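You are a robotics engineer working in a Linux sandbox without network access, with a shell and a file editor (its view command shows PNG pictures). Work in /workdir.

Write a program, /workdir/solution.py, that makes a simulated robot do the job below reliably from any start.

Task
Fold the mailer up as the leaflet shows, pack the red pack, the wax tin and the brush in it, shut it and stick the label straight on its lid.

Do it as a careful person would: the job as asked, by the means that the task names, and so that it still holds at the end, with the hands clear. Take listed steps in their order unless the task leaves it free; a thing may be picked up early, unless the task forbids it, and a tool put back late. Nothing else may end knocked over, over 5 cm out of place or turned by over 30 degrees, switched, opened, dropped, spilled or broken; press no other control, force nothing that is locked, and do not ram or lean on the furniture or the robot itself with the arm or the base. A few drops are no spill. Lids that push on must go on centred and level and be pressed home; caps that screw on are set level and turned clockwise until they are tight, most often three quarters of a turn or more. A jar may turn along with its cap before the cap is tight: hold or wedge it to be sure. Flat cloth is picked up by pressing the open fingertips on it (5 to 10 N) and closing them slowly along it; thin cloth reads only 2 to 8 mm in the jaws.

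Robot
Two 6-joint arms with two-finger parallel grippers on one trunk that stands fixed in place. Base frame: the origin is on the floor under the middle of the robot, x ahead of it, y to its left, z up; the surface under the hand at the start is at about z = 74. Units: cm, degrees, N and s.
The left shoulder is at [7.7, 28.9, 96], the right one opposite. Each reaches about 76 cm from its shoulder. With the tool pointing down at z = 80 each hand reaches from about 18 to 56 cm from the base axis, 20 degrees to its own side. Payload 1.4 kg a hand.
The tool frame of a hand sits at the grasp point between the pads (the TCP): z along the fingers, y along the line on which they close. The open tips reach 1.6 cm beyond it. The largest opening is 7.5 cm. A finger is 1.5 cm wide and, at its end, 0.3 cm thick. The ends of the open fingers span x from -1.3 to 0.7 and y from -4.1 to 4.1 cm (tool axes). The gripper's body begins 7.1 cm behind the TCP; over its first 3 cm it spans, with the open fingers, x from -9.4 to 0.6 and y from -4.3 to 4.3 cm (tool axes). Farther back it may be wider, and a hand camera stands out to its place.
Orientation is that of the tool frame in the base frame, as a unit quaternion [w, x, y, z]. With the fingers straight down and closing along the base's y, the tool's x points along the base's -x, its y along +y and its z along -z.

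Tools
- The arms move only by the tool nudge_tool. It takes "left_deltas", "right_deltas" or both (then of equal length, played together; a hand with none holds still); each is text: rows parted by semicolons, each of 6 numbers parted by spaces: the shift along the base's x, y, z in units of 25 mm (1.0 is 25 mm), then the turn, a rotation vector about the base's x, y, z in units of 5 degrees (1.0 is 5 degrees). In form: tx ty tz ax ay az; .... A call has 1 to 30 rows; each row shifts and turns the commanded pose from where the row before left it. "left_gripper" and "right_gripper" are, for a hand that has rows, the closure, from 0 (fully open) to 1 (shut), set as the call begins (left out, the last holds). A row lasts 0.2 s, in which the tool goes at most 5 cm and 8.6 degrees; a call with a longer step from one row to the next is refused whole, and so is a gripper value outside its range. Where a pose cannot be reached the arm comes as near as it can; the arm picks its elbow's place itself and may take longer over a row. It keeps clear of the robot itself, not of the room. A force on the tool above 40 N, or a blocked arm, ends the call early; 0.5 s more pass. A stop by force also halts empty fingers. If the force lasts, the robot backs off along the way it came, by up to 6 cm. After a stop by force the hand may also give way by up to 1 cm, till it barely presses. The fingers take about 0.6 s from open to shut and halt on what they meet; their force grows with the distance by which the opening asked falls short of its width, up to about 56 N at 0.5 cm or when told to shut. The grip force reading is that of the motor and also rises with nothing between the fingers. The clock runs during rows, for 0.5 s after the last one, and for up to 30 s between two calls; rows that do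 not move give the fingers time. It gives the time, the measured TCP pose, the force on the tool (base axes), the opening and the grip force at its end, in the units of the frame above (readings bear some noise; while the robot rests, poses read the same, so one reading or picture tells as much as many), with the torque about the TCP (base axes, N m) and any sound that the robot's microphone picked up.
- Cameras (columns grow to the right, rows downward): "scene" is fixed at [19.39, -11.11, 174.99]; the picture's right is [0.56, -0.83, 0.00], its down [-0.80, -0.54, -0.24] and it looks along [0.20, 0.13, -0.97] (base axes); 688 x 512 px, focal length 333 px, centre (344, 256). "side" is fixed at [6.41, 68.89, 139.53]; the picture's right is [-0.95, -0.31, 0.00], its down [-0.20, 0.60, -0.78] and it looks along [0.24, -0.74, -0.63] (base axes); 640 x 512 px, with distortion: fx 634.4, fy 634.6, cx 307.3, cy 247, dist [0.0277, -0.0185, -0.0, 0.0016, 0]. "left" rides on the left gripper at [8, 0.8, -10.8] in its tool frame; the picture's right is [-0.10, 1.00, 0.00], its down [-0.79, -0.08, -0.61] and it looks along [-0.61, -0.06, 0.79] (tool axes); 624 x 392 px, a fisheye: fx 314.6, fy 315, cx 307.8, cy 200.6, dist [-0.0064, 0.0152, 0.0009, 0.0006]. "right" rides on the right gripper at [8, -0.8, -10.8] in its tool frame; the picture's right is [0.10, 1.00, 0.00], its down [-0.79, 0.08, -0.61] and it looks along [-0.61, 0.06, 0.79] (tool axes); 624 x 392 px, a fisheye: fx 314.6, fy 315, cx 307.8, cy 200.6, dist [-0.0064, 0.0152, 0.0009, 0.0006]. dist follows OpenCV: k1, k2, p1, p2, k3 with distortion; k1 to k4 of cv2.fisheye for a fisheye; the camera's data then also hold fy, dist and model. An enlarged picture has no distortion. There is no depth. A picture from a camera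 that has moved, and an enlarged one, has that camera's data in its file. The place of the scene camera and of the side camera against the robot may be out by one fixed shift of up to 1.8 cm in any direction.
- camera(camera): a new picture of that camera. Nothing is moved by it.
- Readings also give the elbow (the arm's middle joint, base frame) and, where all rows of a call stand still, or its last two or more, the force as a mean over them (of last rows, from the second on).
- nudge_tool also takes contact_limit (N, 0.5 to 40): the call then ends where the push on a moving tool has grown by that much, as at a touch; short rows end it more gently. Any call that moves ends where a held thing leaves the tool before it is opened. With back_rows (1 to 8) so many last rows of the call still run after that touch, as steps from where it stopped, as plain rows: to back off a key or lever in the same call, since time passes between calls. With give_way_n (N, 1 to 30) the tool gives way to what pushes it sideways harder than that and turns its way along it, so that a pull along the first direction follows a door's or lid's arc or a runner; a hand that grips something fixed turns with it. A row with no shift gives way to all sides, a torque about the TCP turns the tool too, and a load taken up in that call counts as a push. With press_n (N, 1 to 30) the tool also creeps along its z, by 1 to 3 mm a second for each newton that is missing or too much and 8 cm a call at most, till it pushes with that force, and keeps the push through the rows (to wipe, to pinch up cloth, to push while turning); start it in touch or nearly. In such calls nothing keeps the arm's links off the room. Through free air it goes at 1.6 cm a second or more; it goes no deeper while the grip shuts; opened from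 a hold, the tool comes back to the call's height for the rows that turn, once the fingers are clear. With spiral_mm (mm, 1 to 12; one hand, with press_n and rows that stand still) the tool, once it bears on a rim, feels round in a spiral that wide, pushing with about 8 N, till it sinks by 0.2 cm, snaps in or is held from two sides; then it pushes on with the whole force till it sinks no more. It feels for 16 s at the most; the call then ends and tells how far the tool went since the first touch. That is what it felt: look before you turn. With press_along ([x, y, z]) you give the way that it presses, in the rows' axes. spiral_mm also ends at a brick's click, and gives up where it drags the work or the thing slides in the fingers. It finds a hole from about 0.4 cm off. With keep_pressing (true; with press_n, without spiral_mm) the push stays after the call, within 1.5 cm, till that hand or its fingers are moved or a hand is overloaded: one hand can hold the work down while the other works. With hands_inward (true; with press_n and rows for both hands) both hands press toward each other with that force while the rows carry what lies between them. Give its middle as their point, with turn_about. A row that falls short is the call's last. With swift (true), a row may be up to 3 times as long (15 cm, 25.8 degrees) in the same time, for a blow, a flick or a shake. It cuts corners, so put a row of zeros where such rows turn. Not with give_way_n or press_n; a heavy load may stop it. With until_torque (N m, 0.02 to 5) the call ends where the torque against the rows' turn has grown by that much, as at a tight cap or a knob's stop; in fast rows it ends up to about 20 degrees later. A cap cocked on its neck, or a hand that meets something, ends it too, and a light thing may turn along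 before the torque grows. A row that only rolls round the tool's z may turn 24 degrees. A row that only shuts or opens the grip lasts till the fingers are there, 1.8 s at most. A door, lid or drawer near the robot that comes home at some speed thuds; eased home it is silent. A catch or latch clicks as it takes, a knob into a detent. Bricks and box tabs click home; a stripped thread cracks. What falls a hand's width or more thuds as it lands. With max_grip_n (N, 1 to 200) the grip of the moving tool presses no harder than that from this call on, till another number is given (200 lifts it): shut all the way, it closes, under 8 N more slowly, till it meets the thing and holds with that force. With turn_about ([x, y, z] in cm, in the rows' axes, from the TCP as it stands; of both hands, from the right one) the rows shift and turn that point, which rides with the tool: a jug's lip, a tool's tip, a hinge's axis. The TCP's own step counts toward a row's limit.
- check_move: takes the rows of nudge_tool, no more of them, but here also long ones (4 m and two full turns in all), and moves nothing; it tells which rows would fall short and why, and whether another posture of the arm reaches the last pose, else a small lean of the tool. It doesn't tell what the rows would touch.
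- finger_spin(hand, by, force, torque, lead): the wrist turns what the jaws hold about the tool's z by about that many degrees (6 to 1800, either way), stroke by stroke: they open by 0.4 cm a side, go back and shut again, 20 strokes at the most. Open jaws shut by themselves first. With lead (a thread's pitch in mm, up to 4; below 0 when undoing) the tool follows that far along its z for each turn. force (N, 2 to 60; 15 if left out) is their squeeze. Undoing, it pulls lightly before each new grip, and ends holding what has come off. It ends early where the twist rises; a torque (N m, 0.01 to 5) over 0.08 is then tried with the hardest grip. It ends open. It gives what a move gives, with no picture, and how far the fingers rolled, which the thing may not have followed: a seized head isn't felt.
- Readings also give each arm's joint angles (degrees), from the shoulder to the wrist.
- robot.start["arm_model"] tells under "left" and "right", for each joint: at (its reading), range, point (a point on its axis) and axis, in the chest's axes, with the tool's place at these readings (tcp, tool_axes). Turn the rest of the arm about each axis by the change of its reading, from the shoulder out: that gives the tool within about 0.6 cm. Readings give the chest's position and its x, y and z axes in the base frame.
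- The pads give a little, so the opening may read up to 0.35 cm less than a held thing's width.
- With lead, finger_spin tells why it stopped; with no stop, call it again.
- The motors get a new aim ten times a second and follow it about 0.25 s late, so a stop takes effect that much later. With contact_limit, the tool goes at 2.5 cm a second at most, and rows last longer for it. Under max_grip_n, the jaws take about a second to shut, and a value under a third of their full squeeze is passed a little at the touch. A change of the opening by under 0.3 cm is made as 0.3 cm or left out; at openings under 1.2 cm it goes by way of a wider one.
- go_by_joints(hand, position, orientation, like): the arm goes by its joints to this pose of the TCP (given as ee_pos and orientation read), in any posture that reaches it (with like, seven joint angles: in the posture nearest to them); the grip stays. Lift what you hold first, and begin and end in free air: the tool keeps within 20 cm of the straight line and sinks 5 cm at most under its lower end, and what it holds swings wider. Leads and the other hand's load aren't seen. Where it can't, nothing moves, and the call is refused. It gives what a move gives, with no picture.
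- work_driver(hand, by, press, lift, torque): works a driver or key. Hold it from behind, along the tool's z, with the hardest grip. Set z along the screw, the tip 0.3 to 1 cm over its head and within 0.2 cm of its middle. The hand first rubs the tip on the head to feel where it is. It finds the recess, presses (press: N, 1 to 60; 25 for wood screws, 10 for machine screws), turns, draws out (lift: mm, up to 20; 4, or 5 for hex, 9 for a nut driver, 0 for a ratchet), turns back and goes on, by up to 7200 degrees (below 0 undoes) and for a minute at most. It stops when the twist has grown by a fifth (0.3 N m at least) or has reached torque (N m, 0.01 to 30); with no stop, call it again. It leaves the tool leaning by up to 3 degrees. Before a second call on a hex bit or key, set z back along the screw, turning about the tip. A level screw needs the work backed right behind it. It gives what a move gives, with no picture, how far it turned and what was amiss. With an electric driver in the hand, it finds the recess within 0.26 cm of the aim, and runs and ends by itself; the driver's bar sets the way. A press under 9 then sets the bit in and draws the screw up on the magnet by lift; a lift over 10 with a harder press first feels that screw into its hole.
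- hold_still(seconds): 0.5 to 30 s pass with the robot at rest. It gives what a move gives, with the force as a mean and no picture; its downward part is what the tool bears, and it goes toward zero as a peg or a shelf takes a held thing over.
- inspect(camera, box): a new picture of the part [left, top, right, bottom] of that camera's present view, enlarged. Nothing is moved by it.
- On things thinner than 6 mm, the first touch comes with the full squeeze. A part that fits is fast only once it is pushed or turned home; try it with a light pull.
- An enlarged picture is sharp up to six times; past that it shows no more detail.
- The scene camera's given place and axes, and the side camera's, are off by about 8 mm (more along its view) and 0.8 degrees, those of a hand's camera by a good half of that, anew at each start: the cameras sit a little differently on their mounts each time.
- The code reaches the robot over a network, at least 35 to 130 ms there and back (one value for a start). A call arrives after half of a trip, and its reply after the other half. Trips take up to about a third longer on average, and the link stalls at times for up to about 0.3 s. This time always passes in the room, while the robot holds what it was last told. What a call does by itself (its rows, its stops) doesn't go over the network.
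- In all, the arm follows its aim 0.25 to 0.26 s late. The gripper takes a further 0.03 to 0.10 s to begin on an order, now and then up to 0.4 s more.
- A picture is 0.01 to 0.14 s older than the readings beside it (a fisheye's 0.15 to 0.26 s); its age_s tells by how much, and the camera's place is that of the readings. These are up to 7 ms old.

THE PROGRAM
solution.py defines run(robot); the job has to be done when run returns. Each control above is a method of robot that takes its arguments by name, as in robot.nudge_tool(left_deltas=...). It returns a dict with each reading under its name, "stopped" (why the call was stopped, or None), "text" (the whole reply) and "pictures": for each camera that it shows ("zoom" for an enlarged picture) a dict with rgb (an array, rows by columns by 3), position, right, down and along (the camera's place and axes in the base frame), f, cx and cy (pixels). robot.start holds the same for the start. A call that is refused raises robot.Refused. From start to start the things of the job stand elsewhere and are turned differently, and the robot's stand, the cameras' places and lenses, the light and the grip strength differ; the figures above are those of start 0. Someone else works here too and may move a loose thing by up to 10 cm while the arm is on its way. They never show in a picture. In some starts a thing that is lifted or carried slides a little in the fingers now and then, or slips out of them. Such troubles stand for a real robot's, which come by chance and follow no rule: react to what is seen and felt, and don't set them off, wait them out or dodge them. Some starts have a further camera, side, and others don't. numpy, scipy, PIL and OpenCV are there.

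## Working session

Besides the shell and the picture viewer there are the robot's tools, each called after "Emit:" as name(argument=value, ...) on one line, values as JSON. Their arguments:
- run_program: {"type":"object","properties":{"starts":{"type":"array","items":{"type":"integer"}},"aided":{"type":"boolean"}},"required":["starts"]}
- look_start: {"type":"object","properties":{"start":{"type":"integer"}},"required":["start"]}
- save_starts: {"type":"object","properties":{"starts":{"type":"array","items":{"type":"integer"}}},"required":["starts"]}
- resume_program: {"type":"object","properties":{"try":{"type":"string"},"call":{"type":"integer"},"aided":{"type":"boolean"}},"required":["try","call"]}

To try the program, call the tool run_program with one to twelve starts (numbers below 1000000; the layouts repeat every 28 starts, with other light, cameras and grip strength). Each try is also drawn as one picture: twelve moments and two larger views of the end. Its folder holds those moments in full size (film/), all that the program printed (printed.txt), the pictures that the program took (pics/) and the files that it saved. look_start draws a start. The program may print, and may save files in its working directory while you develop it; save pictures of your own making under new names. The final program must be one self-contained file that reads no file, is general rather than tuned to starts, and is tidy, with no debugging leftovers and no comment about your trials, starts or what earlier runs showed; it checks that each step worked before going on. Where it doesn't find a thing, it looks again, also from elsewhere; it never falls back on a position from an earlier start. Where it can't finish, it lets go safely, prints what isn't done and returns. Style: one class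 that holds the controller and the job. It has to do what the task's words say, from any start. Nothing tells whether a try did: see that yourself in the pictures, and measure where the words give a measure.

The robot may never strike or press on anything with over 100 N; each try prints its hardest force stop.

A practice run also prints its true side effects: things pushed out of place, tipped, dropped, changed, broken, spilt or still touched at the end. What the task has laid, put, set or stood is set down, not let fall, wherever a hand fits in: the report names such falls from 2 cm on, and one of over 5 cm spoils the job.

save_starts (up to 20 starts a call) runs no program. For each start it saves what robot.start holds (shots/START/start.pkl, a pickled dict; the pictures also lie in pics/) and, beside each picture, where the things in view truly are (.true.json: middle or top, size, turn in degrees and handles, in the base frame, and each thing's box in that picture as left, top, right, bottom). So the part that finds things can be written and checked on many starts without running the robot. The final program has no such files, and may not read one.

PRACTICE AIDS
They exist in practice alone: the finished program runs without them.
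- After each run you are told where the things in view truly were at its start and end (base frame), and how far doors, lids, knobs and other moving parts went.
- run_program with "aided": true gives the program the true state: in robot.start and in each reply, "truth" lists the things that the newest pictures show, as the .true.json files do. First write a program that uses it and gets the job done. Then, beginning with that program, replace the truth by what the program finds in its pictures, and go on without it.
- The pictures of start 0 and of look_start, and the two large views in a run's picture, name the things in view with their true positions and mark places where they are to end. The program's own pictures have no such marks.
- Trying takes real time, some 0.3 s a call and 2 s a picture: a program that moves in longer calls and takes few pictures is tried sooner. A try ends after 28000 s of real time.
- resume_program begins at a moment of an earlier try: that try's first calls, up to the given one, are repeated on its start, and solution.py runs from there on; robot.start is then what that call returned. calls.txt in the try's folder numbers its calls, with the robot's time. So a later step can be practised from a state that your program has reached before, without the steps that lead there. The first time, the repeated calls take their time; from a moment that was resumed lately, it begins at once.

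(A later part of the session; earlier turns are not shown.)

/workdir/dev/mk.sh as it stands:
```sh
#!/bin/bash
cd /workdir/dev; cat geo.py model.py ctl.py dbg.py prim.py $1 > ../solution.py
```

```bash
cd /workdir/src; cat ctl.py; cat const.py; cat harness.py; cat e.py; cat r.sh mk.sh lg.sh
```

```text
class Trouble(Exception):
    """A step did not work out."""


class MailerJob:
    """Drives both arms; folds, packs, shuts and labels the mailer."""

    def __init__(self, robot):
        self.robot = robot
        self.reply = robot.start
        self.arms = {name: make_arm(robot.start, name) for name in HANDS}
        self.left, self.right = self.arms.values()
        for arm in self.arms.values():
            arm.command = read_pose(robot.start, arm.name)
            arm.trim = np.zeros(6)
            arm.push = np.zeros(3)
            arm.mount = inverse(arm.command) @ camera_pose(robot.start["pictures"][arm.name])
            arm.tips = None
            arm.adrift = False
        self.scene_error = np.eye(4)
        self.cameras = HANDS
        self.box = None
        self.folds = dict.fromkeys(PANELS, 0.0)
        self.things = {}
        self.bare = None
        self.clicked = False
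        self.nip_places = {name: cycle((-0.75, -1.0, -0.5)) for name in PANELS}
        self.take(robot.start)

    # Motion

    def take(self, reply):
        self.reply = reply
        self.clicked |= "click" in reply.get("text", "")
        for arm in self.arms.values():
            angles = np.array(reply[arm.name + "_joint angles"])[JOINTS]
            tool, places, axes = chain(arm, angles)
            slope = np.c_[np.radians(np.cross(axes, tool[:3, 3] - places)), axes].T
            miss = difference(read_pose(reply, arm.name), tool)
            arm.angles = angles + np.clip(np.linalg.lstsq(slope, miss, rcond=1e-3)[0], -0.06, 0.06)
            arm.width = reply[arm.name + "_gripper_width"]
        return reply

    def where(self, arm):
        return true_pose(arm, arm.angles, arm.way)

    def aimed(self, arm):
        return true_pose(arm, arm.aim, 0.0)

    def order(self, arm, aim, push):
        """The pose to command so that the arm comes to rest at `aim` and pushes with `push`."""
        tool, places, axes = chain(arm, aim)
        friction = FRICTION * vec(1, 0.3 + 0.07 * weight_torques(arm, aim)[1], 1, 1, 1, 1)
        lead = DROOP + arm.trim + arm.way * (friction + PLAY)
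        angles = aim + lead + np.cross(axes, tool[:3, 3] - places) @ push / 100 / GAIN
        return chain(arm, np.clip(angles, arm.limits[:, 0] - 0.5, arm.limits[:, 1] + 0.5))[0]

    def send(self, orders, rest=2, **options):
        """Play lists of commanded poses, one list for each hand named."""
        arms = [self.arms[name] for name in orders]
        ahead = list(zip(*(poses + poses[-1:] * rest for poses in orders.values())))
        while ahead:
            rows, done, last = [], [], [arm.command for arm in arms]
            for index, poses in enumerate(ahead):
                steps = np.array([difference(*pair) for pair in zip(poses, last)])
                parts = int(max(1, np.ceil(np.linalg.norm(steps.reshape(-1, 2, 3), axis=2) / vec(4.9, 8.4)).max()))
                if len(rows) + parts > 30:
                    break
                rows, done, last = rows + [steps / parts / np.repeat([2.5, 5], 3)] * parts, done + [index] * parts, poses
            text = {arm.name + "_deltas": ";".join(" ".join("%.5f" % x for x in row[i]) for row in rows) for i, arm in enumerate(arms)}
            reply = self.take(self.robot.nudge_tool(**text, **options))
            short = [key + " " + str(reply[key]) for key in reply if "out of reach" in key]
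            if short: self.log('SHORT', short[0][-90:])
            for arm in arms:
                arm.adrift |= bool(short)
            short = [text for text in short for cm, degrees in re.findall(r"by ([\d.]+) cm and ([\d.]+) deg", text)
                     if float(cm) > 1 or float(degrees) > 5]
            for arm, commanded in zip(arms, last):
                arm.command = read_pose(reply, arm.name) if reply["stopped"] or short else commanded
            if "left the tool" in (reply["stopped"] or ""):
                row = re.search(r"row (\d+)", reply["stopped"])
                ahead = ahead[done[int(row[1]) - 1 if row else -1]:]
            elif reply["stopped"] or short:
                for arm in arms:
                    arm.aim, arm.push, arm.trim = arm.angles.copy(), np.zeros(3), np.zeros(6)
                raise Trouble(reply["stopped"] or short[0])
            else:
                ahead = ahead[done[-1] + 1:]

    def move(self, paths, speed=8.0, push=None, grip=None, within=None, **options):
        """Lead the real tools through lists of poses, all hands in step."""
        paths = {name: [self.aimed(self.arms[name])] + (list(p) if isinstance(p, list) else [p]) for name, p in paths.items()}
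        tracks = {name: [] for name in paths}
        stages = max(map(len, paths.values())) - 1
        ramp = max(np.linalg.norm((push or {}).get(name, 0) - self.arms[name].push) for name in paths) / 2.0
        for k in range(stages):
            legs = {name: (p[min(k, len(p) - 1)], p[min(k + 1, len(p) - 1)]) for name, p in paths.items()}
            gaps = {name: difference(b, a) for name, (a, b) in legs.items()}
            count = int(max(1, ramp / stages, *(np.ceil(max(np.linalg.norm(g[:3]) / (0.2 * speed), np.linalg.norm(g[3:]) / min(7.5, 1.2 * speed)))
                                 for g in gaps.values())))
            for name in paths:
                tracks[name] += [shifted(legs[name][0], gaps[name] * (i + 1) / count) for i in range(count)]
        aims = {}
        for name, track in tracks.items():
            aims[name] = [self.arms[name].aim]
            for goal in track:
                aim, miss = solve(self.arms[name], goal, aims[name][-1])
                if miss > 0.5:
                    raise Trouble("the %s arm cannot reach %s %s" % (name, goal[:3, 3].round(), aim.round()))
                aims[name].append(aim)
        self.play(aims, push, grip, within, **options)

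    def play(self, aims, push=None, grip=None, within=None, **options):
        """Lead the arms through lists of joint angles."""
        orders = {}
        for name in aims:
            arm = self.arms[name]
            pushes = np.linspace(arm.push, (push or {}).get(name, np.zeros(3)), len(aims[name]))
            orders[name] = []
            for aim, arm.push in zip(aims[name][1:], pushes[1:]):
                way = np.clip(arm.way + (aim - arm.aim) / 0.1, -1, 1)
                arm.trim *= np.exp(-np.abs(aim - arm.aim) / 8 - np.abs(way - arm.way))
                arm.aim, arm.way = aim, way
                orders[name].append(self.order(arm, aim, arm.push))
        options.update({name + "_gripper": float(np.clip(1 - width / 7.5, 0, 1)) for name, width in (grip or {}).items()})
        self.send(orders, **options)
        if within:
            self.settle(list(aims), within)

    def settle(self, names, within):
        """In free air, correct the commands till the tools rest where they should."""
        for _ in range(3):
            orders = {}
            for name in names:
                arm = self.arms[name]
                if np.linalg.norm(difference(self.aimed(arm), self.where(arm))[:3]) > within:
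                    miss = arm.aim + PLAY * arm.way - arm.angles
                    off = np.abs(miss) > vec(0.15, 0.2, 0.2, 0.35, 0.4, 0.8)
                    same = miss * arm.way > 0
                    arm.trim = np.where(off, np.where(same, arm.trim + 0.8 * miss, -0.1 * np.sign(miss)), arm.trim)
                    arm.way = np.where(off, np.sign(miss), arm.way)
                    orders[name] = [self.order(arm, arm.aim, arm.push)]
            if not orders:
                break
            self.send(orders)

    def urge(self, goals, most=16, axes=(0, 0, 1), rounds=6, **options):
        """Bring hands to poses against a resistance along the given axes, pushing harder where they fall short."""
        push = {name: self.arms[name].push for name in goals}
        for _ in range(rounds):
            self.move(goals, 4, push, **options)
            misses = {name: (goal - self.where(self.arms[name]))[:3, 3] * axes for name, goal in goals.items()}
            push = {name: np.clip(push[name] + np.clip(2.6 * miss, -3, 3), -most, (most, most, 0)) for name, miss in misses.items()}
            if all(np.linalg.norm(push[name] - self.arms[name].push) < 0.9 for name in goals):
                break

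    def postures(self, arm, goal, slack=0.4):
        """Joint angles that reach the goal, or None."""
        wrist = carry(goal, (-4.4, 0, -16.6)) - arm.points[0]
        seed = vec(np.degrees(np.arctan2(wrist[1], wrist[0])), 25, 100, 45, 90, 0)
        halfway = shifted(goal, difference(true_pose(arm, seed, 0.0), goal) / 2)
        angles, miss = solve(arm, goal, solve(arm, halfway, seed)[0])
        return angles if miss < slack else None

    def route(self, arm, goal, width, extra):
        """Joint angles along a way to the goal that keeps clear of everything known."""
        end = self.postures(arm, goal)
        if end is None:
            raise Trouble("the %s arm cannot reach %s" % (arm.name, goal[:3, 3].round()))
        obstacles = self.obstacles(arm)
        wide = max(arm.width, width or 0)
        nodes = [arm.aim, end]
        ends = [(self.aimed(arm), room(arm, arm.aim, wide, obstacles)), (goal, room(arm, end, wide, obstacles))]

        def marks(angles):
            return carry(chain(arm, angles)[0], [(0, 0, 0), (10, 0, -12), (-9, 0, -8)])

        def free(a, b):
            count = int(max(np.abs(b - a) @ vec(0.7, 0.5, 0.5, 0.4, 0.3, 0.2) / 2.0, 2))
            for share in np.random.default_rng(0).permutation(np.arange(1, count + 1) / count):
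                angles = a + (b - a) * share
                due = min(gap - 0.25 + 0.15 * np.linalg.norm(marks(angles) - marks(node), axis=1).min() for node, (_, gap) in zip(nodes, ends))
                if room(arm, angles, wide, obstacles) < min(2.0 + extra, due):
                    return False
            return True

        known, rng = {}, np.random.default_rng(1)
        for attempt in range(6):
            for node, (frame, _) in zip(nodes[:2], ends):
                steps = [np.r_[UP * rise - back * frame[:3, 2], 0, 0, 0] for rise, back in ((6, 0), (14, 0), (24, 0), (0, 7), (8, 8))]
                if attempt > 1:
                    steps = rng.normal((-2, 6 * arm.side, 12, 0, -10, 0), (7, 10, 8, 15, 15, 25), (8, 6))
                nodes += [solve(arm, shifted(frame, step), node)[0] for step in steps if attempt]
            flat = np.array([marks(node).ravel() for node in nodes])
            cost = cdist(flat, flat) + 0.1 * cdist(nodes, nodes) + 5
            while True:
                for (i, j), passable in known.items():
                    cost[i, j] = cost[j, i] = cost[i, j] * passable
                before = dijkstra(cost, indices=1, return_predecessors=True)[1]
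                if before[0] < 0:
                    break
                route = [0]
                while route[-1] != 1:
                    route.append(before[route[-1]])
                legs = list(zip(route, route[1:]))
                if all(known[leg] if leg in known else known.setdefault(leg, free(nodes[leg[0]], nodes[leg[1]])) for leg in legs):
                    aims = [arm.aim]
                    for i, j in legs:
                        count = int(max(np.linalg.norm(marks(nodes[i]) - marks(nodes[j]), axis=1).max() / 2.6, np.abs(nodes[i] - nodes[j]).max() / 7)) + 1
                        aims += [*np.linspace(nodes[i], nodes[j], count + 1)[1:], nodes[j]]
                    return aims
        raise Trouble("no clear way for the %s arm to %s" % (arm.name, goal[:3, 3].round()))

    def anchor(self, arm):
        """Name the commanded pose outright, as it is in doubt after a move that fell short."""
        command = self.order(arm, arm.aim, np.zeros(3))
        x, y, z, w = Rotation.from_matrix(command[:3, :3]).as_quat().tolist()
        with suppress(self.robot.Refused):
            self.take(self.robot.go_by_joints(hand=arm.name, position=command[:3, 3].tolist(), orientation=[w, x, y, z],
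                                              like=list(self.reply[arm.name + "_joint angles"])))
            arm.command, arm.adrift = command, False

    def travel(self, arm, goal, grip=None, extra=0.0, **options):
        for attempt in range(3):
            if arm.adrift:
                self.anchor(arm)
            aims = self.route(arm, goal, grip, extra + attempt)
            try:
                return self.play({arm.name: aims}, grip=None if grip is None else {arm.name: grip}, **options)
            except Trouble:
                if attempt == 2:
                    raise

    def obstacles(self, arm, but=None):
        other = self.other(arm)
        found = [balls(block((15.5, 13, 10, 7, 4), np.arange(-42, 42, 2), (80.2, 82.7, 85.2)), 2),
                 balls(block(6, (-30, 30), (88, 92, 96)), 7.5), arm_balls(other, other.angles), hand_balls(self.where(other))]
        if "label feeder" not in self.things:
            found.append(balls(block(np.arange(20, 60, 4), np.arange(-40, 56, 4), TABLE + 3), 4.7))
        if self.box is not None:
            found.append(balls(self.mailer_points(self.box), CARD / 2))
        return np.vstack(found + [balls(carry(frame, solid_points(name)), 0.3) for name, frame in self.things.items() if name != but])

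    def other(self, arm):
        return self.left if arm is self.right else self.right

    def at(self, point, rotation, tip=TIP):
        return self.box @ tip_at(point, rotation, tip)

    def go(self, arm, path, speed=12, press=None, grip=None, **options):
        """Move one hand; `press` is a downward force, or a force in the mailer's frame."""
        push = None if press is None else {arm.name: -UP * press if np.isscalar(press) else self.box[:3, :3] @ press}
        self.move({arm.name: path}, speed, push, None if grip is None else {arm.name: grip}, **options)

    def jaws(self, arm, width, force=200):
        """Set the opening; under a force limit the fingers are slow, so wait till they stand."""
        for rest in (4, 5, 4, 4):
            before = arm.width
            self.move({arm.name: self.aimed(arm)}, push={arm.name: arm.push}, grip={arm.name: width}, max_grip_n=force, rest=rest)
            if force == 200 or arm.width < width + 0.35 or before - arm.width < 0.9:
                break

    def rise(self, arm, height):
        if arm.push.any():
            self.go(arm, pose(0.7 * UP) @ self.where(arm), speed=3, rest=0)
        self.go(arm, pose(height * UP) @ self.aimed(arm))

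    def park(self, arm):
        self.travel(arm, pose((32, 40 * arm.side, 97), lean(arm, 50, 5)), 7.5, max_grip_n=200)


# Where each hand looks at the blank from: ahead, outward and above its middle, then yaw, pitch and roll.
STUDY_POSES = ((0, 10, 20, 0, 0, 0), (0, 6, 15, 40, 5, 0), (2, 8, 15, 90, 5, 0), (8, 4, 13, 100, 15, 10),
               (0, 10, 13, 90, 30, 0), (-4, 14, 13, 90, 46, 0), (-4, 4, 12, 60, 25, -15), (-4, 0, 12, 20, 15, 15),
               (-1, 6, 12, 0, 30, 0), (-1, 16, 12, 0, 15, 38), (0, 8, 13, 0, 26, 22), (4, 10, 13, -20, 8, 10))
# Where each hand looks over the table from: x, distance to its own side, yaw.
SURVEY_POSES = ((32, 42, 70), (46, 38, 0), (48, 22, 70), (34, 22, 70), (40, 8, 0))
# For each stage: the best place for the mailer, and the hardest hand poses as hands, u, v outward, z, yaw, pitch, roll.
STAGES = {
    "back ears": ((32, 0, 0), ((HANDS, 8.5, 15.9, 0.7, 0, 25, 30), (HANDS, 8, 10.5, 1, 0, 18, -36), (HANDS, 2.5, 8, 0.5, 50, 26, 8),
                               (HANDS, 8, 15.5, 0, 0, 10, 0))),
    "back wall": ((37, 1, 0), ((HANDS, 0, 14.5, 0.5, 80, 20, 0), (HANDS, 8.4, 9.5, 2.4, 0, -8, 0))),
    "front": ((39, 2, 0), ((HANDS, -10.8, 11.8, 2.6, 90, 40, 0), (HANDS, -5.6, 4, 4, 90, 35, 0), (HANDS, 3.2, 14.5, 1.5, 90, 20, 0))),
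    "right side": ((40, 0, 0), ((HANDS, 8.4, 9.5, 2.4, 0, 8, 0), (HANDS, 5, 9.4, 3.7, 0, 52, 0), (["left"], -1.5, 9.4, 9, 0, 38, 0),
                                (["right"], 0, 24.5, 1.2, 0, 10, 42), (["right"], -2.3, 19, 7, 0, 16, 35))),
    "left side": ((39, -3, 0), ((["left"], 0, 24.5, 1.2, 0, 10, 42), (["left"], -2.3, 10, 2.6, 0, 18, 0), (["left"], -2.3, 19, 7, 0, 16, 35),
                                (["left"], 0, 4.4, 5, 0, 30, 18), (["right"], 0, 9.4, 4, 0, 30, 0))),
    "lid": ((38, -4, 0), ((HANDS, 5.65, 4.5, 25, 90, 35, 0), (["left"], 10, 12, 11.8, 90, 54, 0),
                          (["right"], 10, 12, 11.8, 90, 68, 0))),
    "tuck": ((41, -4, 13), ((["right"], 0.4, 6.3, 7.8, 90, 66, -77), (["left"], -1, 1.5, 7.5, 90, 36, -10))),
}
PITCHES = (-42, -33, -23, -12, -4, 5, 14, 23, 32, 42, 50)


import pickle, glob, time, traceback
np.set_printoptions(precision=2,suppress=True,linewidth=200)
TM={}
class Dev(MailerJob):
    def __init__(s,robot,resume=None):
        MailerJob.__init__(s,SimpleNamespace(start=pickle.load(open('/workdir/runs/%s/start.pkl'%resume[0],'rb'))) if resume else robot); s.n=0; s.truth={}; s.fresh={}; s.told={}; s.tbox=None; s.start0=None
        class W:
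            start=robot.start
            def __getattr__(w,k):
                f=getattr(robot,k)
                if k=='Refused': return f
                def g(**a):
                    s.n+=1; t=time.time(); r=f(**a); TM[k]=round(TM.get(k,0)+time.time()-t,1); s.note(r)
                    for l in r['text'].split('\n'):
                        if 'heard' in l: s.log('SOUND',l[:80])
                    return r
                return g
        s.robot=W(); s.note(robot.start)
        if resume:
            d='/workdir/runs/'+resume[0]
            s.__dict__.update(pickle.load(open(d+'/state%d.pkl'%resume[1],'rb'))); s.left,s.right=s.arms.values(); s.take(robot.start); [a.__dict__.setdefault('adrift',True) for a in s.arms.values()]
            W.start=pickle.load(open(d+'/start.pkl','rb'))
        pickle.dump(dict(W.start),open('start.pkl','wb'))
    def save(s):
        pickle.dump({k:v for k,v in s.__dict__.items() if k not in('robot','reply') and not callable(v)},open('state%d.pkl'%s.n,'wb'))
    def log(s,*a):
        with open('log.txt','a') as f: print(s.n,*a,file=f)
    def note(s,r):
        F={t['name']:t for t in r.get('truth') or []}; s.fresh.update(F); s.truth.update(F)
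        if 'mailer' in F: s.tbox=on_table(*F['mailer']['centre'][:2],F['mailer']['yaw']+90)
        elif all('mailer %s wall top'%h in F for h in HANDS):
            a,c=[np.array(F['mailer %s wall top'%h]['centre']) for h in HANDS]; d=a-c
            if min(a[2],c[2])>80: s.tbox=on_table(*(a+c)[:2]/2,np.degrees(np.arctan2(-d[0],d[1])))
    def view(s,name,*a,**k):
        v=MailerJob.view(s,name,*a,**k)
        with open('views.pkl','ab') as f: pickle.dump(dict(n=s.n,name=name,picture={**v.picture,'rgb':cv2.imencode('.jpg',v.picture['rgb'][...,::-1],[1,95,cv2.IMWRITE_JPEG_SAMPLING_FACTOR,0x111111])[1]},camera=v.camera,seen=np.packbits(v.seen>0),box=s.box,folds=dict(s.folds),things=dict(s.things),tbox=s.tbox,truth=s.truth,fresh=s.fresh,asked=getattr(s,'asked',None),G=getattr(s,'G',None)),f)
        return v
    def ts(s):
        F={n[7:]:t['now'] for n,t in s.truth.items() if 'now' in t}; m=s.fresh.get('mailer',{})
        return '%s t%s '%(place_of(s.G@s.tbox).round(1),m.get('tilt','?'))+' '.join(''.join(w[0] for w in n.split()).upper()+'=%.0f'%a for n,a in sorted(F.items()) if abs(a-s.told.get(n,0))>1.9 and not s.told.update({n:a}))
    def peek(s,tag):
        if not s.PEEK: return
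        s.fresh={}
        for c in HANDS: s.view(c)
        s.log(tag,s.left.width,s.right.width,s.ts()); s.save()
    PEEK=True
    def fine(s,tag,h='right'):
        for c in ('scene',h): s.view(c)
        s.log(tag,s.left.width,s.right.width,[s.truth['mailer '+n]['now'] for n in ('front wall','back wall',h+' outer wall',h+' wall top',h+' inner wall')],'t',s.truth['mailer']['tilt'],*[carry(inverse(s.box)@s.where(a),TIP).round(1) for a in s.arms.values()]); s.save()
    def look(s,*names):
        s.fresh={}; s.asked=names
        try: fit=MailerJob.look(s,*names)
        finally: s.asked=None
        ab=lambda n:''.join(w[0] for w in n.split()).upper()
        if s.tbox is None: s.log('look',place_of(s.box).round(1),'s%.2f'%fit.share,*['%s=%.0f'%(ab(n),a) for n,a in s.folds.items() if abs(a-s.told.get(n,0))>3 and not s.told.update({n:a})])
        else:
            T={n[7:]:t['now'] for n,t in s.fresh.items() if 'now' in t}; e=place_of(inverse(s.G@s.tbox)@s.box)
            s.log('look',s.ts(),*['ERR',e.round(1)]*bool(np.abs(e/(.45,.45,2.5)).max()>1),*['s%.2f'%fit.share]*bool(fit.share<.85),*['%s?%.0f/%.0f'%(ab(n),s.folds[n],a) for n,a in T.items() if abs(s.folds[n]-a)>(4 if n in names+('back wall',) else 15)])
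        s.save()
    def insist(s,w,st,d,tries=4): return MailerJob.insist(s,w,st,d,min(tries,s.MAXT))
    MAXT=3
    def calibrate(s):
        MailerJob.calibrate(s); s.G=s.box@inverse(s.tbox) if s.tbox is not None else None
    def send(s,orders,*a,**k):
        try: return MailerJob.send(s,orders,*a,**k)
        except Trouble as e: s.log('STOP',s.left.angles[2].round(),s.right.angles[2].round(),[f.name for f in traceback.extract_stack()[-7:-2]]); raise
def _init(e,*a):
    Exception.__init__(e,*a)
    with open('log.txt','a') as f: print('  Trouble',str(e)[:100],traceback.extract_stack()[-3].name,file=f)
    TM['tr']=TM.get('tr',0)+1
    if TM['tr']>Dev.MAXTR: raise RuntimeError('too many troubles')
Dev.MAXTR=4
Trouble.__init__=_init
def run(robot):
    try: go(robot)
    except Exception as e: print('FAILED',repr(e)[:200],[(f.name,f.lineno) for f in traceback.extract_tb(e.__traceback__)[1:]])
    print(TM,round(time.process_time()))
def go(robot):
    s=Dev(robot); t=time.time()
    for f in (s.calibrate,s.survey,s.fold_up,s.pack,s.shut,s.label): f(); s.log('DONE',f.__name__); s.save()
    print(s.n,time.time()-t)
#!/bin/bash
# r.sh run_start call 'code'
cd /workdir/src; printf "def go(robot):\n    s=Dev(robot,resume=('%03d_start%s',%s)); L,R=s.left,s.right\n    %s\n" $((10#${1%_*})) ${1#*_} $2 "$3" > e2.py; ./mk.sh e2.py
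#!/bin/bash
cd /workdir/src; cat geo.py model.py sight.py const.py ctl.py see.py plan.py fold.py finish.py harness.py ${1:-e.py} > ../solution.py; python3 -m py_compile ../solution.py
#!/bin/bash
# lg.sh run_start from to
d=$(ls -d /workdir/runs/$(printf %03d $((10#${1%_*})))_start${1#*_}); echo "## $1"
awk -v a=${2:-0} -v b=${3:-99999} '{if ($1 ~ /^[0-9]+$/) n=$1} n>=a && n<=b' $d/log.txt | sed -E 's/(\.[0-9]{2})[0-9]+/\1/g; s/np.float64|array//g; s/ +/ /g; s/\[ /[/g; s/ \]/]/g; s/ t0 / /; s/look //; s/'"'"'//g' | tr '\n' '|' ; echo
```

```bash
cd /workdir/src; cat see.py plan.py
```

```text
    # Seeing

    def view(self, name, points=None):
        """A new picture of a camera, enlarged around the points if any are given."""
        hidden = [cloud for arm in self.arms.values() for cloud in robot_cover(arm, self.where(arm), arm.name == name)]
        if name in HANDS:
            return make_view(self.robot.camera(camera=name)["pictures"][name], self.camera(self.arms[name]), hidden)
        if points is None:
            picture = self.robot.camera(camera=name)["pictures"][name]
        else:
            whole = self.robot.start["pictures"][name]
            pixels = project(whole, self.scene_error @ camera_pose(whole), points)
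            size = vec(*whole["rgb"].shape[1::-1])
            low = np.clip(pixels.min(0) - 0.05 * whole["f"], 0, size - 60)
            high = np.clip(pixels.max(0) + 0.05 * whole["f"], low + 60, size)
            picture = self.robot.inspect(camera=name, box=[int(x) for x in (*low, *high)])["pictures"]["zoom"]
        return make_view(picture, self.scene_error @ camera_pose(picture), hidden)

    def camera(self, arm):
        return self.where(arm) @ shifted(arm.mount, arm.errors[6:12])

    def look(self, *names):
        """Measure where the mailer is and how it is folded; the named folds have been worked on."""
        views = [self.view(name, self.mailer_points(self.box)) for name in self.cameras]
        place, names = place_of(self.box), ("base", "back wall", *names)
        fit = fit_mailer(views, [place], self.folds, names)
        if fit.share < 0.8:
            places = place + block((0, -5, 5, -10, 10), (0, -5, 5, -10, 10), (0, -20, 20))
            names += ("front wall", "left outer wall", "right outer wall", "lid")
            fit = max(fit, fit_mailer(views, places, self.folds, names), key=lambda fit: fit.share)
        if fit.share < 0.55 or fit.count < 40:
            raise Trouble("the mailer cannot be made out")
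        self.box, self.folds = fit.box, fit.folds
        return fit

    def find_blank(self):
        for arm in self.arms.values():
            self.travel(arm, pose((33, 30 * arm.side, 97), lean(arm, 60, 3)), 7.5)
        places = block(np.arange(20, 51, 5), np.arange(-15, 26, 5), np.arange(-40, 41, 20))
        self.box = on_table(*search_mailer([self.view(name) for name in ("scene", *HANDS)], places, self.folds))

    def calibrate(self):
        """Learn the errors of both arms and their cameras from views of the flat blank."""
        self.find_blank()
        sightings, pictures, rims = [], {name: [] for name in HANDS}, mailer_rims({})
        for arm, poses in ((self.left, STUDY_POSES), (self.right, STUDY_POSES), (self.left, STUDY_POSES[1:3])):
            self.park(self.other(arm))
            for x, y, z, *angles in poses:
                try:
                    self.travel(arm, pose((max(self.box[0, 3], 31) + x, self.box[1, 3] + arm.side * y, TABLE + z), lean(arm, *angles)))
                except Trouble:
                    continue
                view = self.view(arm.name)
                fit = place_camera(view, carry(self.box, rims), 10 if len(pictures[arm.name]) < 2 else 4)
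                if fit.count > 50 and fit.share > 0.8:
                    doubt = 0.1 * np.linalg.inv(fit.weight + 1e-4 * np.eye(6)) + np.diag(np.repeat([0.05, 0.1], 3) ** 2)
                    sightings.append((arm, arm.angles, arm.way, inverse(self.box) @ fit.camera, np.linalg.cholesky(np.linalg.inv(doubt)).T))
                    pictures[arm.name].append(view.picture)
                    if len(pictures[arm.name]) in (1, 2, 3, 6):
                        self.solve_errors(sightings)
            if len(pictures[arm.name]) < 7 or sightings[-1][0] is not arm:
                raise Trouble("the %s camera did not see the mailer well enough" % arm.name)
            arm.tips = find_fingertips(pictures[arm.name], shifted(arm.mount, arm.errors[6:12]))
            misfit = self.solve_errors(sightings)
        self.log('calibrated', misfit, len(sightings))
        if misfit > 2:
            raise Trouble("the views of the mailer do not agree")
        self.calibrate_scene()
        self.park(self.left)
        self.calibrate_scene()

    def calibrate_scene(self):
        rims = carry(self.box, mailer_rims(self.folds))
        view = self.view("scene", rims[:, 0])
        fit = place_camera(view, rims, 2)
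        self.log('scene', fit.count, fit.share, fit.terms)
        if fit.count > 100 and fit.share > 0.8:
            self.scene_error = fit.camera @ inverse(camera_pose(view.picture))
            self.cameras = ("scene", *HANDS)

    def solve_errors(self, sightings):
        loads = [weight_torques(arm, angles) for arm, angles, *_ in sightings]

        def misses(terms):
            box, errors = on_table(*terms[:3]), dict(zip(HANDS, terms[3:].reshape(2, -1)))
            found = [(errors[name] - ERROR_MEAN) / ERROR_SPREAD for name in HANDS]
            mounts = {name: shifted(arm.mount, errors[name][6:12]) for name, arm in self.arms.items()}
            for (arm, angles, way, camera, weight), load in zip(sightings, loads):
                found.append(weight @ difference(true_pose(arm, angles, way, errors[arm.name], load) @ mounts[arm.name], box @ camera))
            for name, arm in self.arms.items():
                if arm.tips is not None:
                    found.append((project(self.robot.start["pictures"][name], mounts[name], FINGER_ENDS) - arm.tips).ravel())
            return np.concatenate(found)

        best = least_squares(misses, np.r_[place_of(self.box), self.left.errors, self.right.errors], loss="soft_l1", f_scale=2, ftol=1e-3)
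        self.box, (self.left.errors, self.right.errors) = on_table(*best.x[:3]), best.x[3:].reshape(2, -1)
        return np.sqrt(np.mean(best.fun ** 2))

    def scan(self, arm):
        views = []
        for x, y, yaw in SURVEY_POSES:
            try:
                self.travel(arm, pose((x, y * arm.side, 95), lean(arm, yaw, 10)), 7.5, max_grip_n=200)
            except Trouble:
                continue
            views.append(self.view(arm.name))
        self.park(arm)
        return views

    def survey(self):
        """Find the label feeder, the leaflet and the things to pack."""
        views = self.scan(self.left) + self.scan(self.right) + [self.view(name) for name in self.cameras[:-2]]
        left = GRID[..., 1] > self.box[1, 3] + 8
        for name in ("label feeder", *ITEMS):
            frame = find_thing(views, name, ~left if name in ITEMS else left & (GRID[..., 0] > 22))
            if frame is not None:
                self.things[name] = frame
        self.bare = top_view(views, "table", 0) > 0.5
        self.things["leaflet"] = find_leaflet(views, self.box)

    def hover(self, arm, point):
        """Bring a hand over a point, with its camera on it."""
        obstacles, heading = self.obstacles(arm), heading_of(point - arm.points[0])
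        for distance in (11, 17):
            for yaw, pitch in ((0, np.clip(point[0] - 42, 5, 25)), (40, 5), (80, 5), (0, 40), (40, -15), (80, -15)):
                rotation = lean(arm, yaw - arm.side * heading, pitch)
                goal = pose(point - rotation @ (-0.5, 0, distance), rotation)
                angles = self.postures(arm, goal)
                if angles is not None and angles[2] < 140 and room(arm, angles, 7.5, obstacles) > 2:
                    return self.travel(arm, goal, 7.5, max_grip_n=200)

    def locate(self, name):
        """Look at an item from close by; if it is not there any more, look for it all over the table."""
        arm = self.right
        for _ in range(4):
            frame = None
            if name in self.things:
                self.hover(arm, carry(self.things[name], UP))
                frame = find_thing([self.view(arm.name)], name, np.linalg.norm(GRID - self.things[name][:3, 3], axis=-1) < 14)
            if frame is not None and np.hypot(*(frame - self.things[name])[:2, 3]) < 2.5:
                self.things[name] = frame
                return
            self.things.pop(name, None)
            if frame is None:
                frame = find_thing(self.scan(arm) + [self.view(camera) for camera in self.cameras[:-2]], name, True)
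            if frame is not None:
                self.things[name] = frame
        raise Trouble("the %s was not found" % name)

    # Making room, and packing

    def mailer_points(self, box):
        return carry(box, np.vstack([carry(panel_frame(name, self.folds), panel_points(name)) for name in PANELS]))

    def stage_poses(self, stage, box):
        for names, u, v, z, *angles in STAGES[stage][1]:
            for arm in map(self.arms.get, names):
                rotation = lean(arm, *angles)
                yield arm, box @ pose(vec(u, arm.side * v, z) - rotation @ TIP, rotation)

    def choose_place(self, stage):
        """The least cost and its place for the mailer at a stage: clear of what must stay, and in easy reach of both arms."""
        fixed = np.vstack([carry(self.things["label feeder"], solid_points("label feeder")), CHEST]
                          + [carry(self.things["leaflet"], solid_points("leaflet") + (0, side, 0)) for side in (-20, 20)])
        tree, card, best = KDTree(fixed), self.mailer_points(np.eye(4))[::3], (np.inf, None)
        places = np.vstack([place_of(self.box), block(np.arange(27, 44), np.arange(-26, 13), np.arange(-20, 31, 10))])
        costs = (places - STAGES[stage][0]) ** 2 @ vec(0.15, 0.04, 0.015)
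        costs[0] -= 2
        for index in np.argsort(costs):
            cost, box = costs[index], on_table(*places[index])
            if cost >= best[0]:
                break
            poses = list(self.stage_poses(stage, box))
            margin = 1.8 if index else 0.3
            if tree.query(carry(box, card), distance_upper_bound=2)[0].min() < margin:
                continue
            if any(clearance(arm.side, tool, 2, fixed) < 0.7 * margin for arm, tool in poses):
                continue
            for arm, tool in poses:
                angles = self.postures(arm, tool, 0.15) if cost < best[0] else None
                cost += np.inf if angles is None else 0.04 * max(0, angles[2] - 144) ** 2
            if cost < best[0]:
                best = cost, places[index]
        return best

    def make_room(self, stage):
        """Choose the mailer's place for a stage and set aside the items that would be in the way."""
        _, place = self.choose_place(stage)
        if place is None:
            raise Trouble("there is no room to work on the %s" % stage)
        swept = [self.mailer_points(on_table(*stop)) for stop in np.linspace(place_of(self.box), place, 6)]
        swept = np.vstack(swept + [hand_corners(arm.side, tool, 4) for arm, tool in self.stage_poses(stage, on_table(*place))])
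        tree = KDTree(swept[swept[:, 2] < TABLE + 4, :2])
        ahead = [name for name in ITEMS if name in self.things and tree.query(carry(self.things[name], SOLIDS[name])[:, :2])[0].min() < 1.8]
        for name in sorted(ahead, key=lambda name: self.things[name][0, 3]):
            self.carry_item(name, lambda: self.spare_places(name, swept))
        return place

    def spare_places(self, name, taken):
        """Free places on the table for an item, the handiest first."""
        taken = np.vstack([taken] + [carry(frame, solid_points(other)) for other, frame in self.things.items() if other != name])
        spots = GRID[::4, ::4][ndimage.minimum_filter(self.bare, 17)[::4, ::4]][:, :2]
        spots = spots[KDTree(taken[:, :2]).query(spots)[0] > 7.5]
        spots = sorted(spots, key=lambda spot: np.hypot(*(spot - (53, -36))))
        return [on_table(*spot, heading_of(spot - self.right.points[0, :2])) for spot in spots[:30] + spots[30:210:6]]

    def choose_grasp(self, name, targets, pitches):
        """A hold on an item with which the right arm can take it up and set it on one of the targets."""
        arm, frame = self.right, self.things[name]
        width, obstacles = min(7.5, 2 * SOLIDS[name][:, 1].max() + 2.8), self.obstacles(arm, name)
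        for shift, skew in product((0, 1.7, -1.7), (0, 18, -18)) if pitches is PITCHES else [(0, 0)]:
            options = []
            for spin, pitch, roll in block(skew + np.arange(0, 360, 30 if name == "wax tin" else 180), pitches, (0, -12, 12)):
                rotation = lean(arm, 0, pitch, roll)
                grasp = pose((0.95 + abs(roll) / 40) * UP - rotation @ (-0.25, 0, 1.3), rotation)
                tool = frame @ pose((shift, 0, 0), turn((0, 0, spin))) @ grasp
                gap = clearance(arm.side, tool, width, CHEST)
                angles = self.postures(arm, tool, 0.08) if gap > 0.8 else None
                if angles is not None and room(arm, angles, width, obstacles[obstacles[:, 0] > 16]) > 0:
                    options.append((abs(roll) + abs(pitch - 30) / 5 + abs(angles[5]) / 20 + max(0, angles[2] - 135) + 15 / gap, tool, grasp))
            for _, tool, grasp in sorted(options, key=lambda option: option[0])[:6]:
                for target in targets:
                    if self.postures(arm, target @ grasp, 0.08) is not None:
                        return tool, target, grasp, width
        return None

    def carry_item(self, name, targets, pitches=PITCHES, height=4):
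        """Take an item up and set it down on one of `targets()`, by way of a spare place if no one hold suits both."""
        arm = self.right
        for _ in range(6):
            self.locate(name)
            direct = self.choose_grasp(name, targets(), pitches)
            plan = direct or self.choose_grasp(name, self.spare_places(name, self.mailer_points(self.box)), PITCHES)
            if plan is None:
                break
            tool, target, grasp, width = plan
            try:
                self.travel(arm, pose(UP) @ tool @ pose(-2.5 * UP), width, max_grip_n=200, within=0.2)
                self.go(arm, tool, 5)
                self.jaws(arm, 0, 14 if name == "red pack" else 28)
                size = 2 * SOLIDS[name][:, 1].max()
                self.held(arm, size - 0.7, size + 0.35)
                del self.things[name]
                self.go(arm, pose(UP) @ tool @ pose(-3.5 * UP), 8)
                self.travel(arm, pose(height * UP) @ target @ grasp, extra=1.5, within=0.2)
                self.go(arm, pose(1.2 * UP) @ target @ grasp, 6)
                self.go(arm, pose(0.1 * UP) @ target @ grasp, 3)
                self.held(arm, size - 0.7, size + 0.6)
                self.things[name] = target
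            except Trouble:
                direct = None
            self.jaws(arm, arm.width + 1)
            self.rise(arm, height)
            if direct:
                return
        raise Trouble("the %s could not be moved" % name)

    def pack(self):
        self.park(self.left)
        for name, v in zip(ITEMS, (5, -0.5, -5.5)):
            self.look("back wall", "lid", "tuck flap")
            self.carry_item(name, lambda: [self.box @ pose((0.3, v, CARD))], (32, 38), 8)
```

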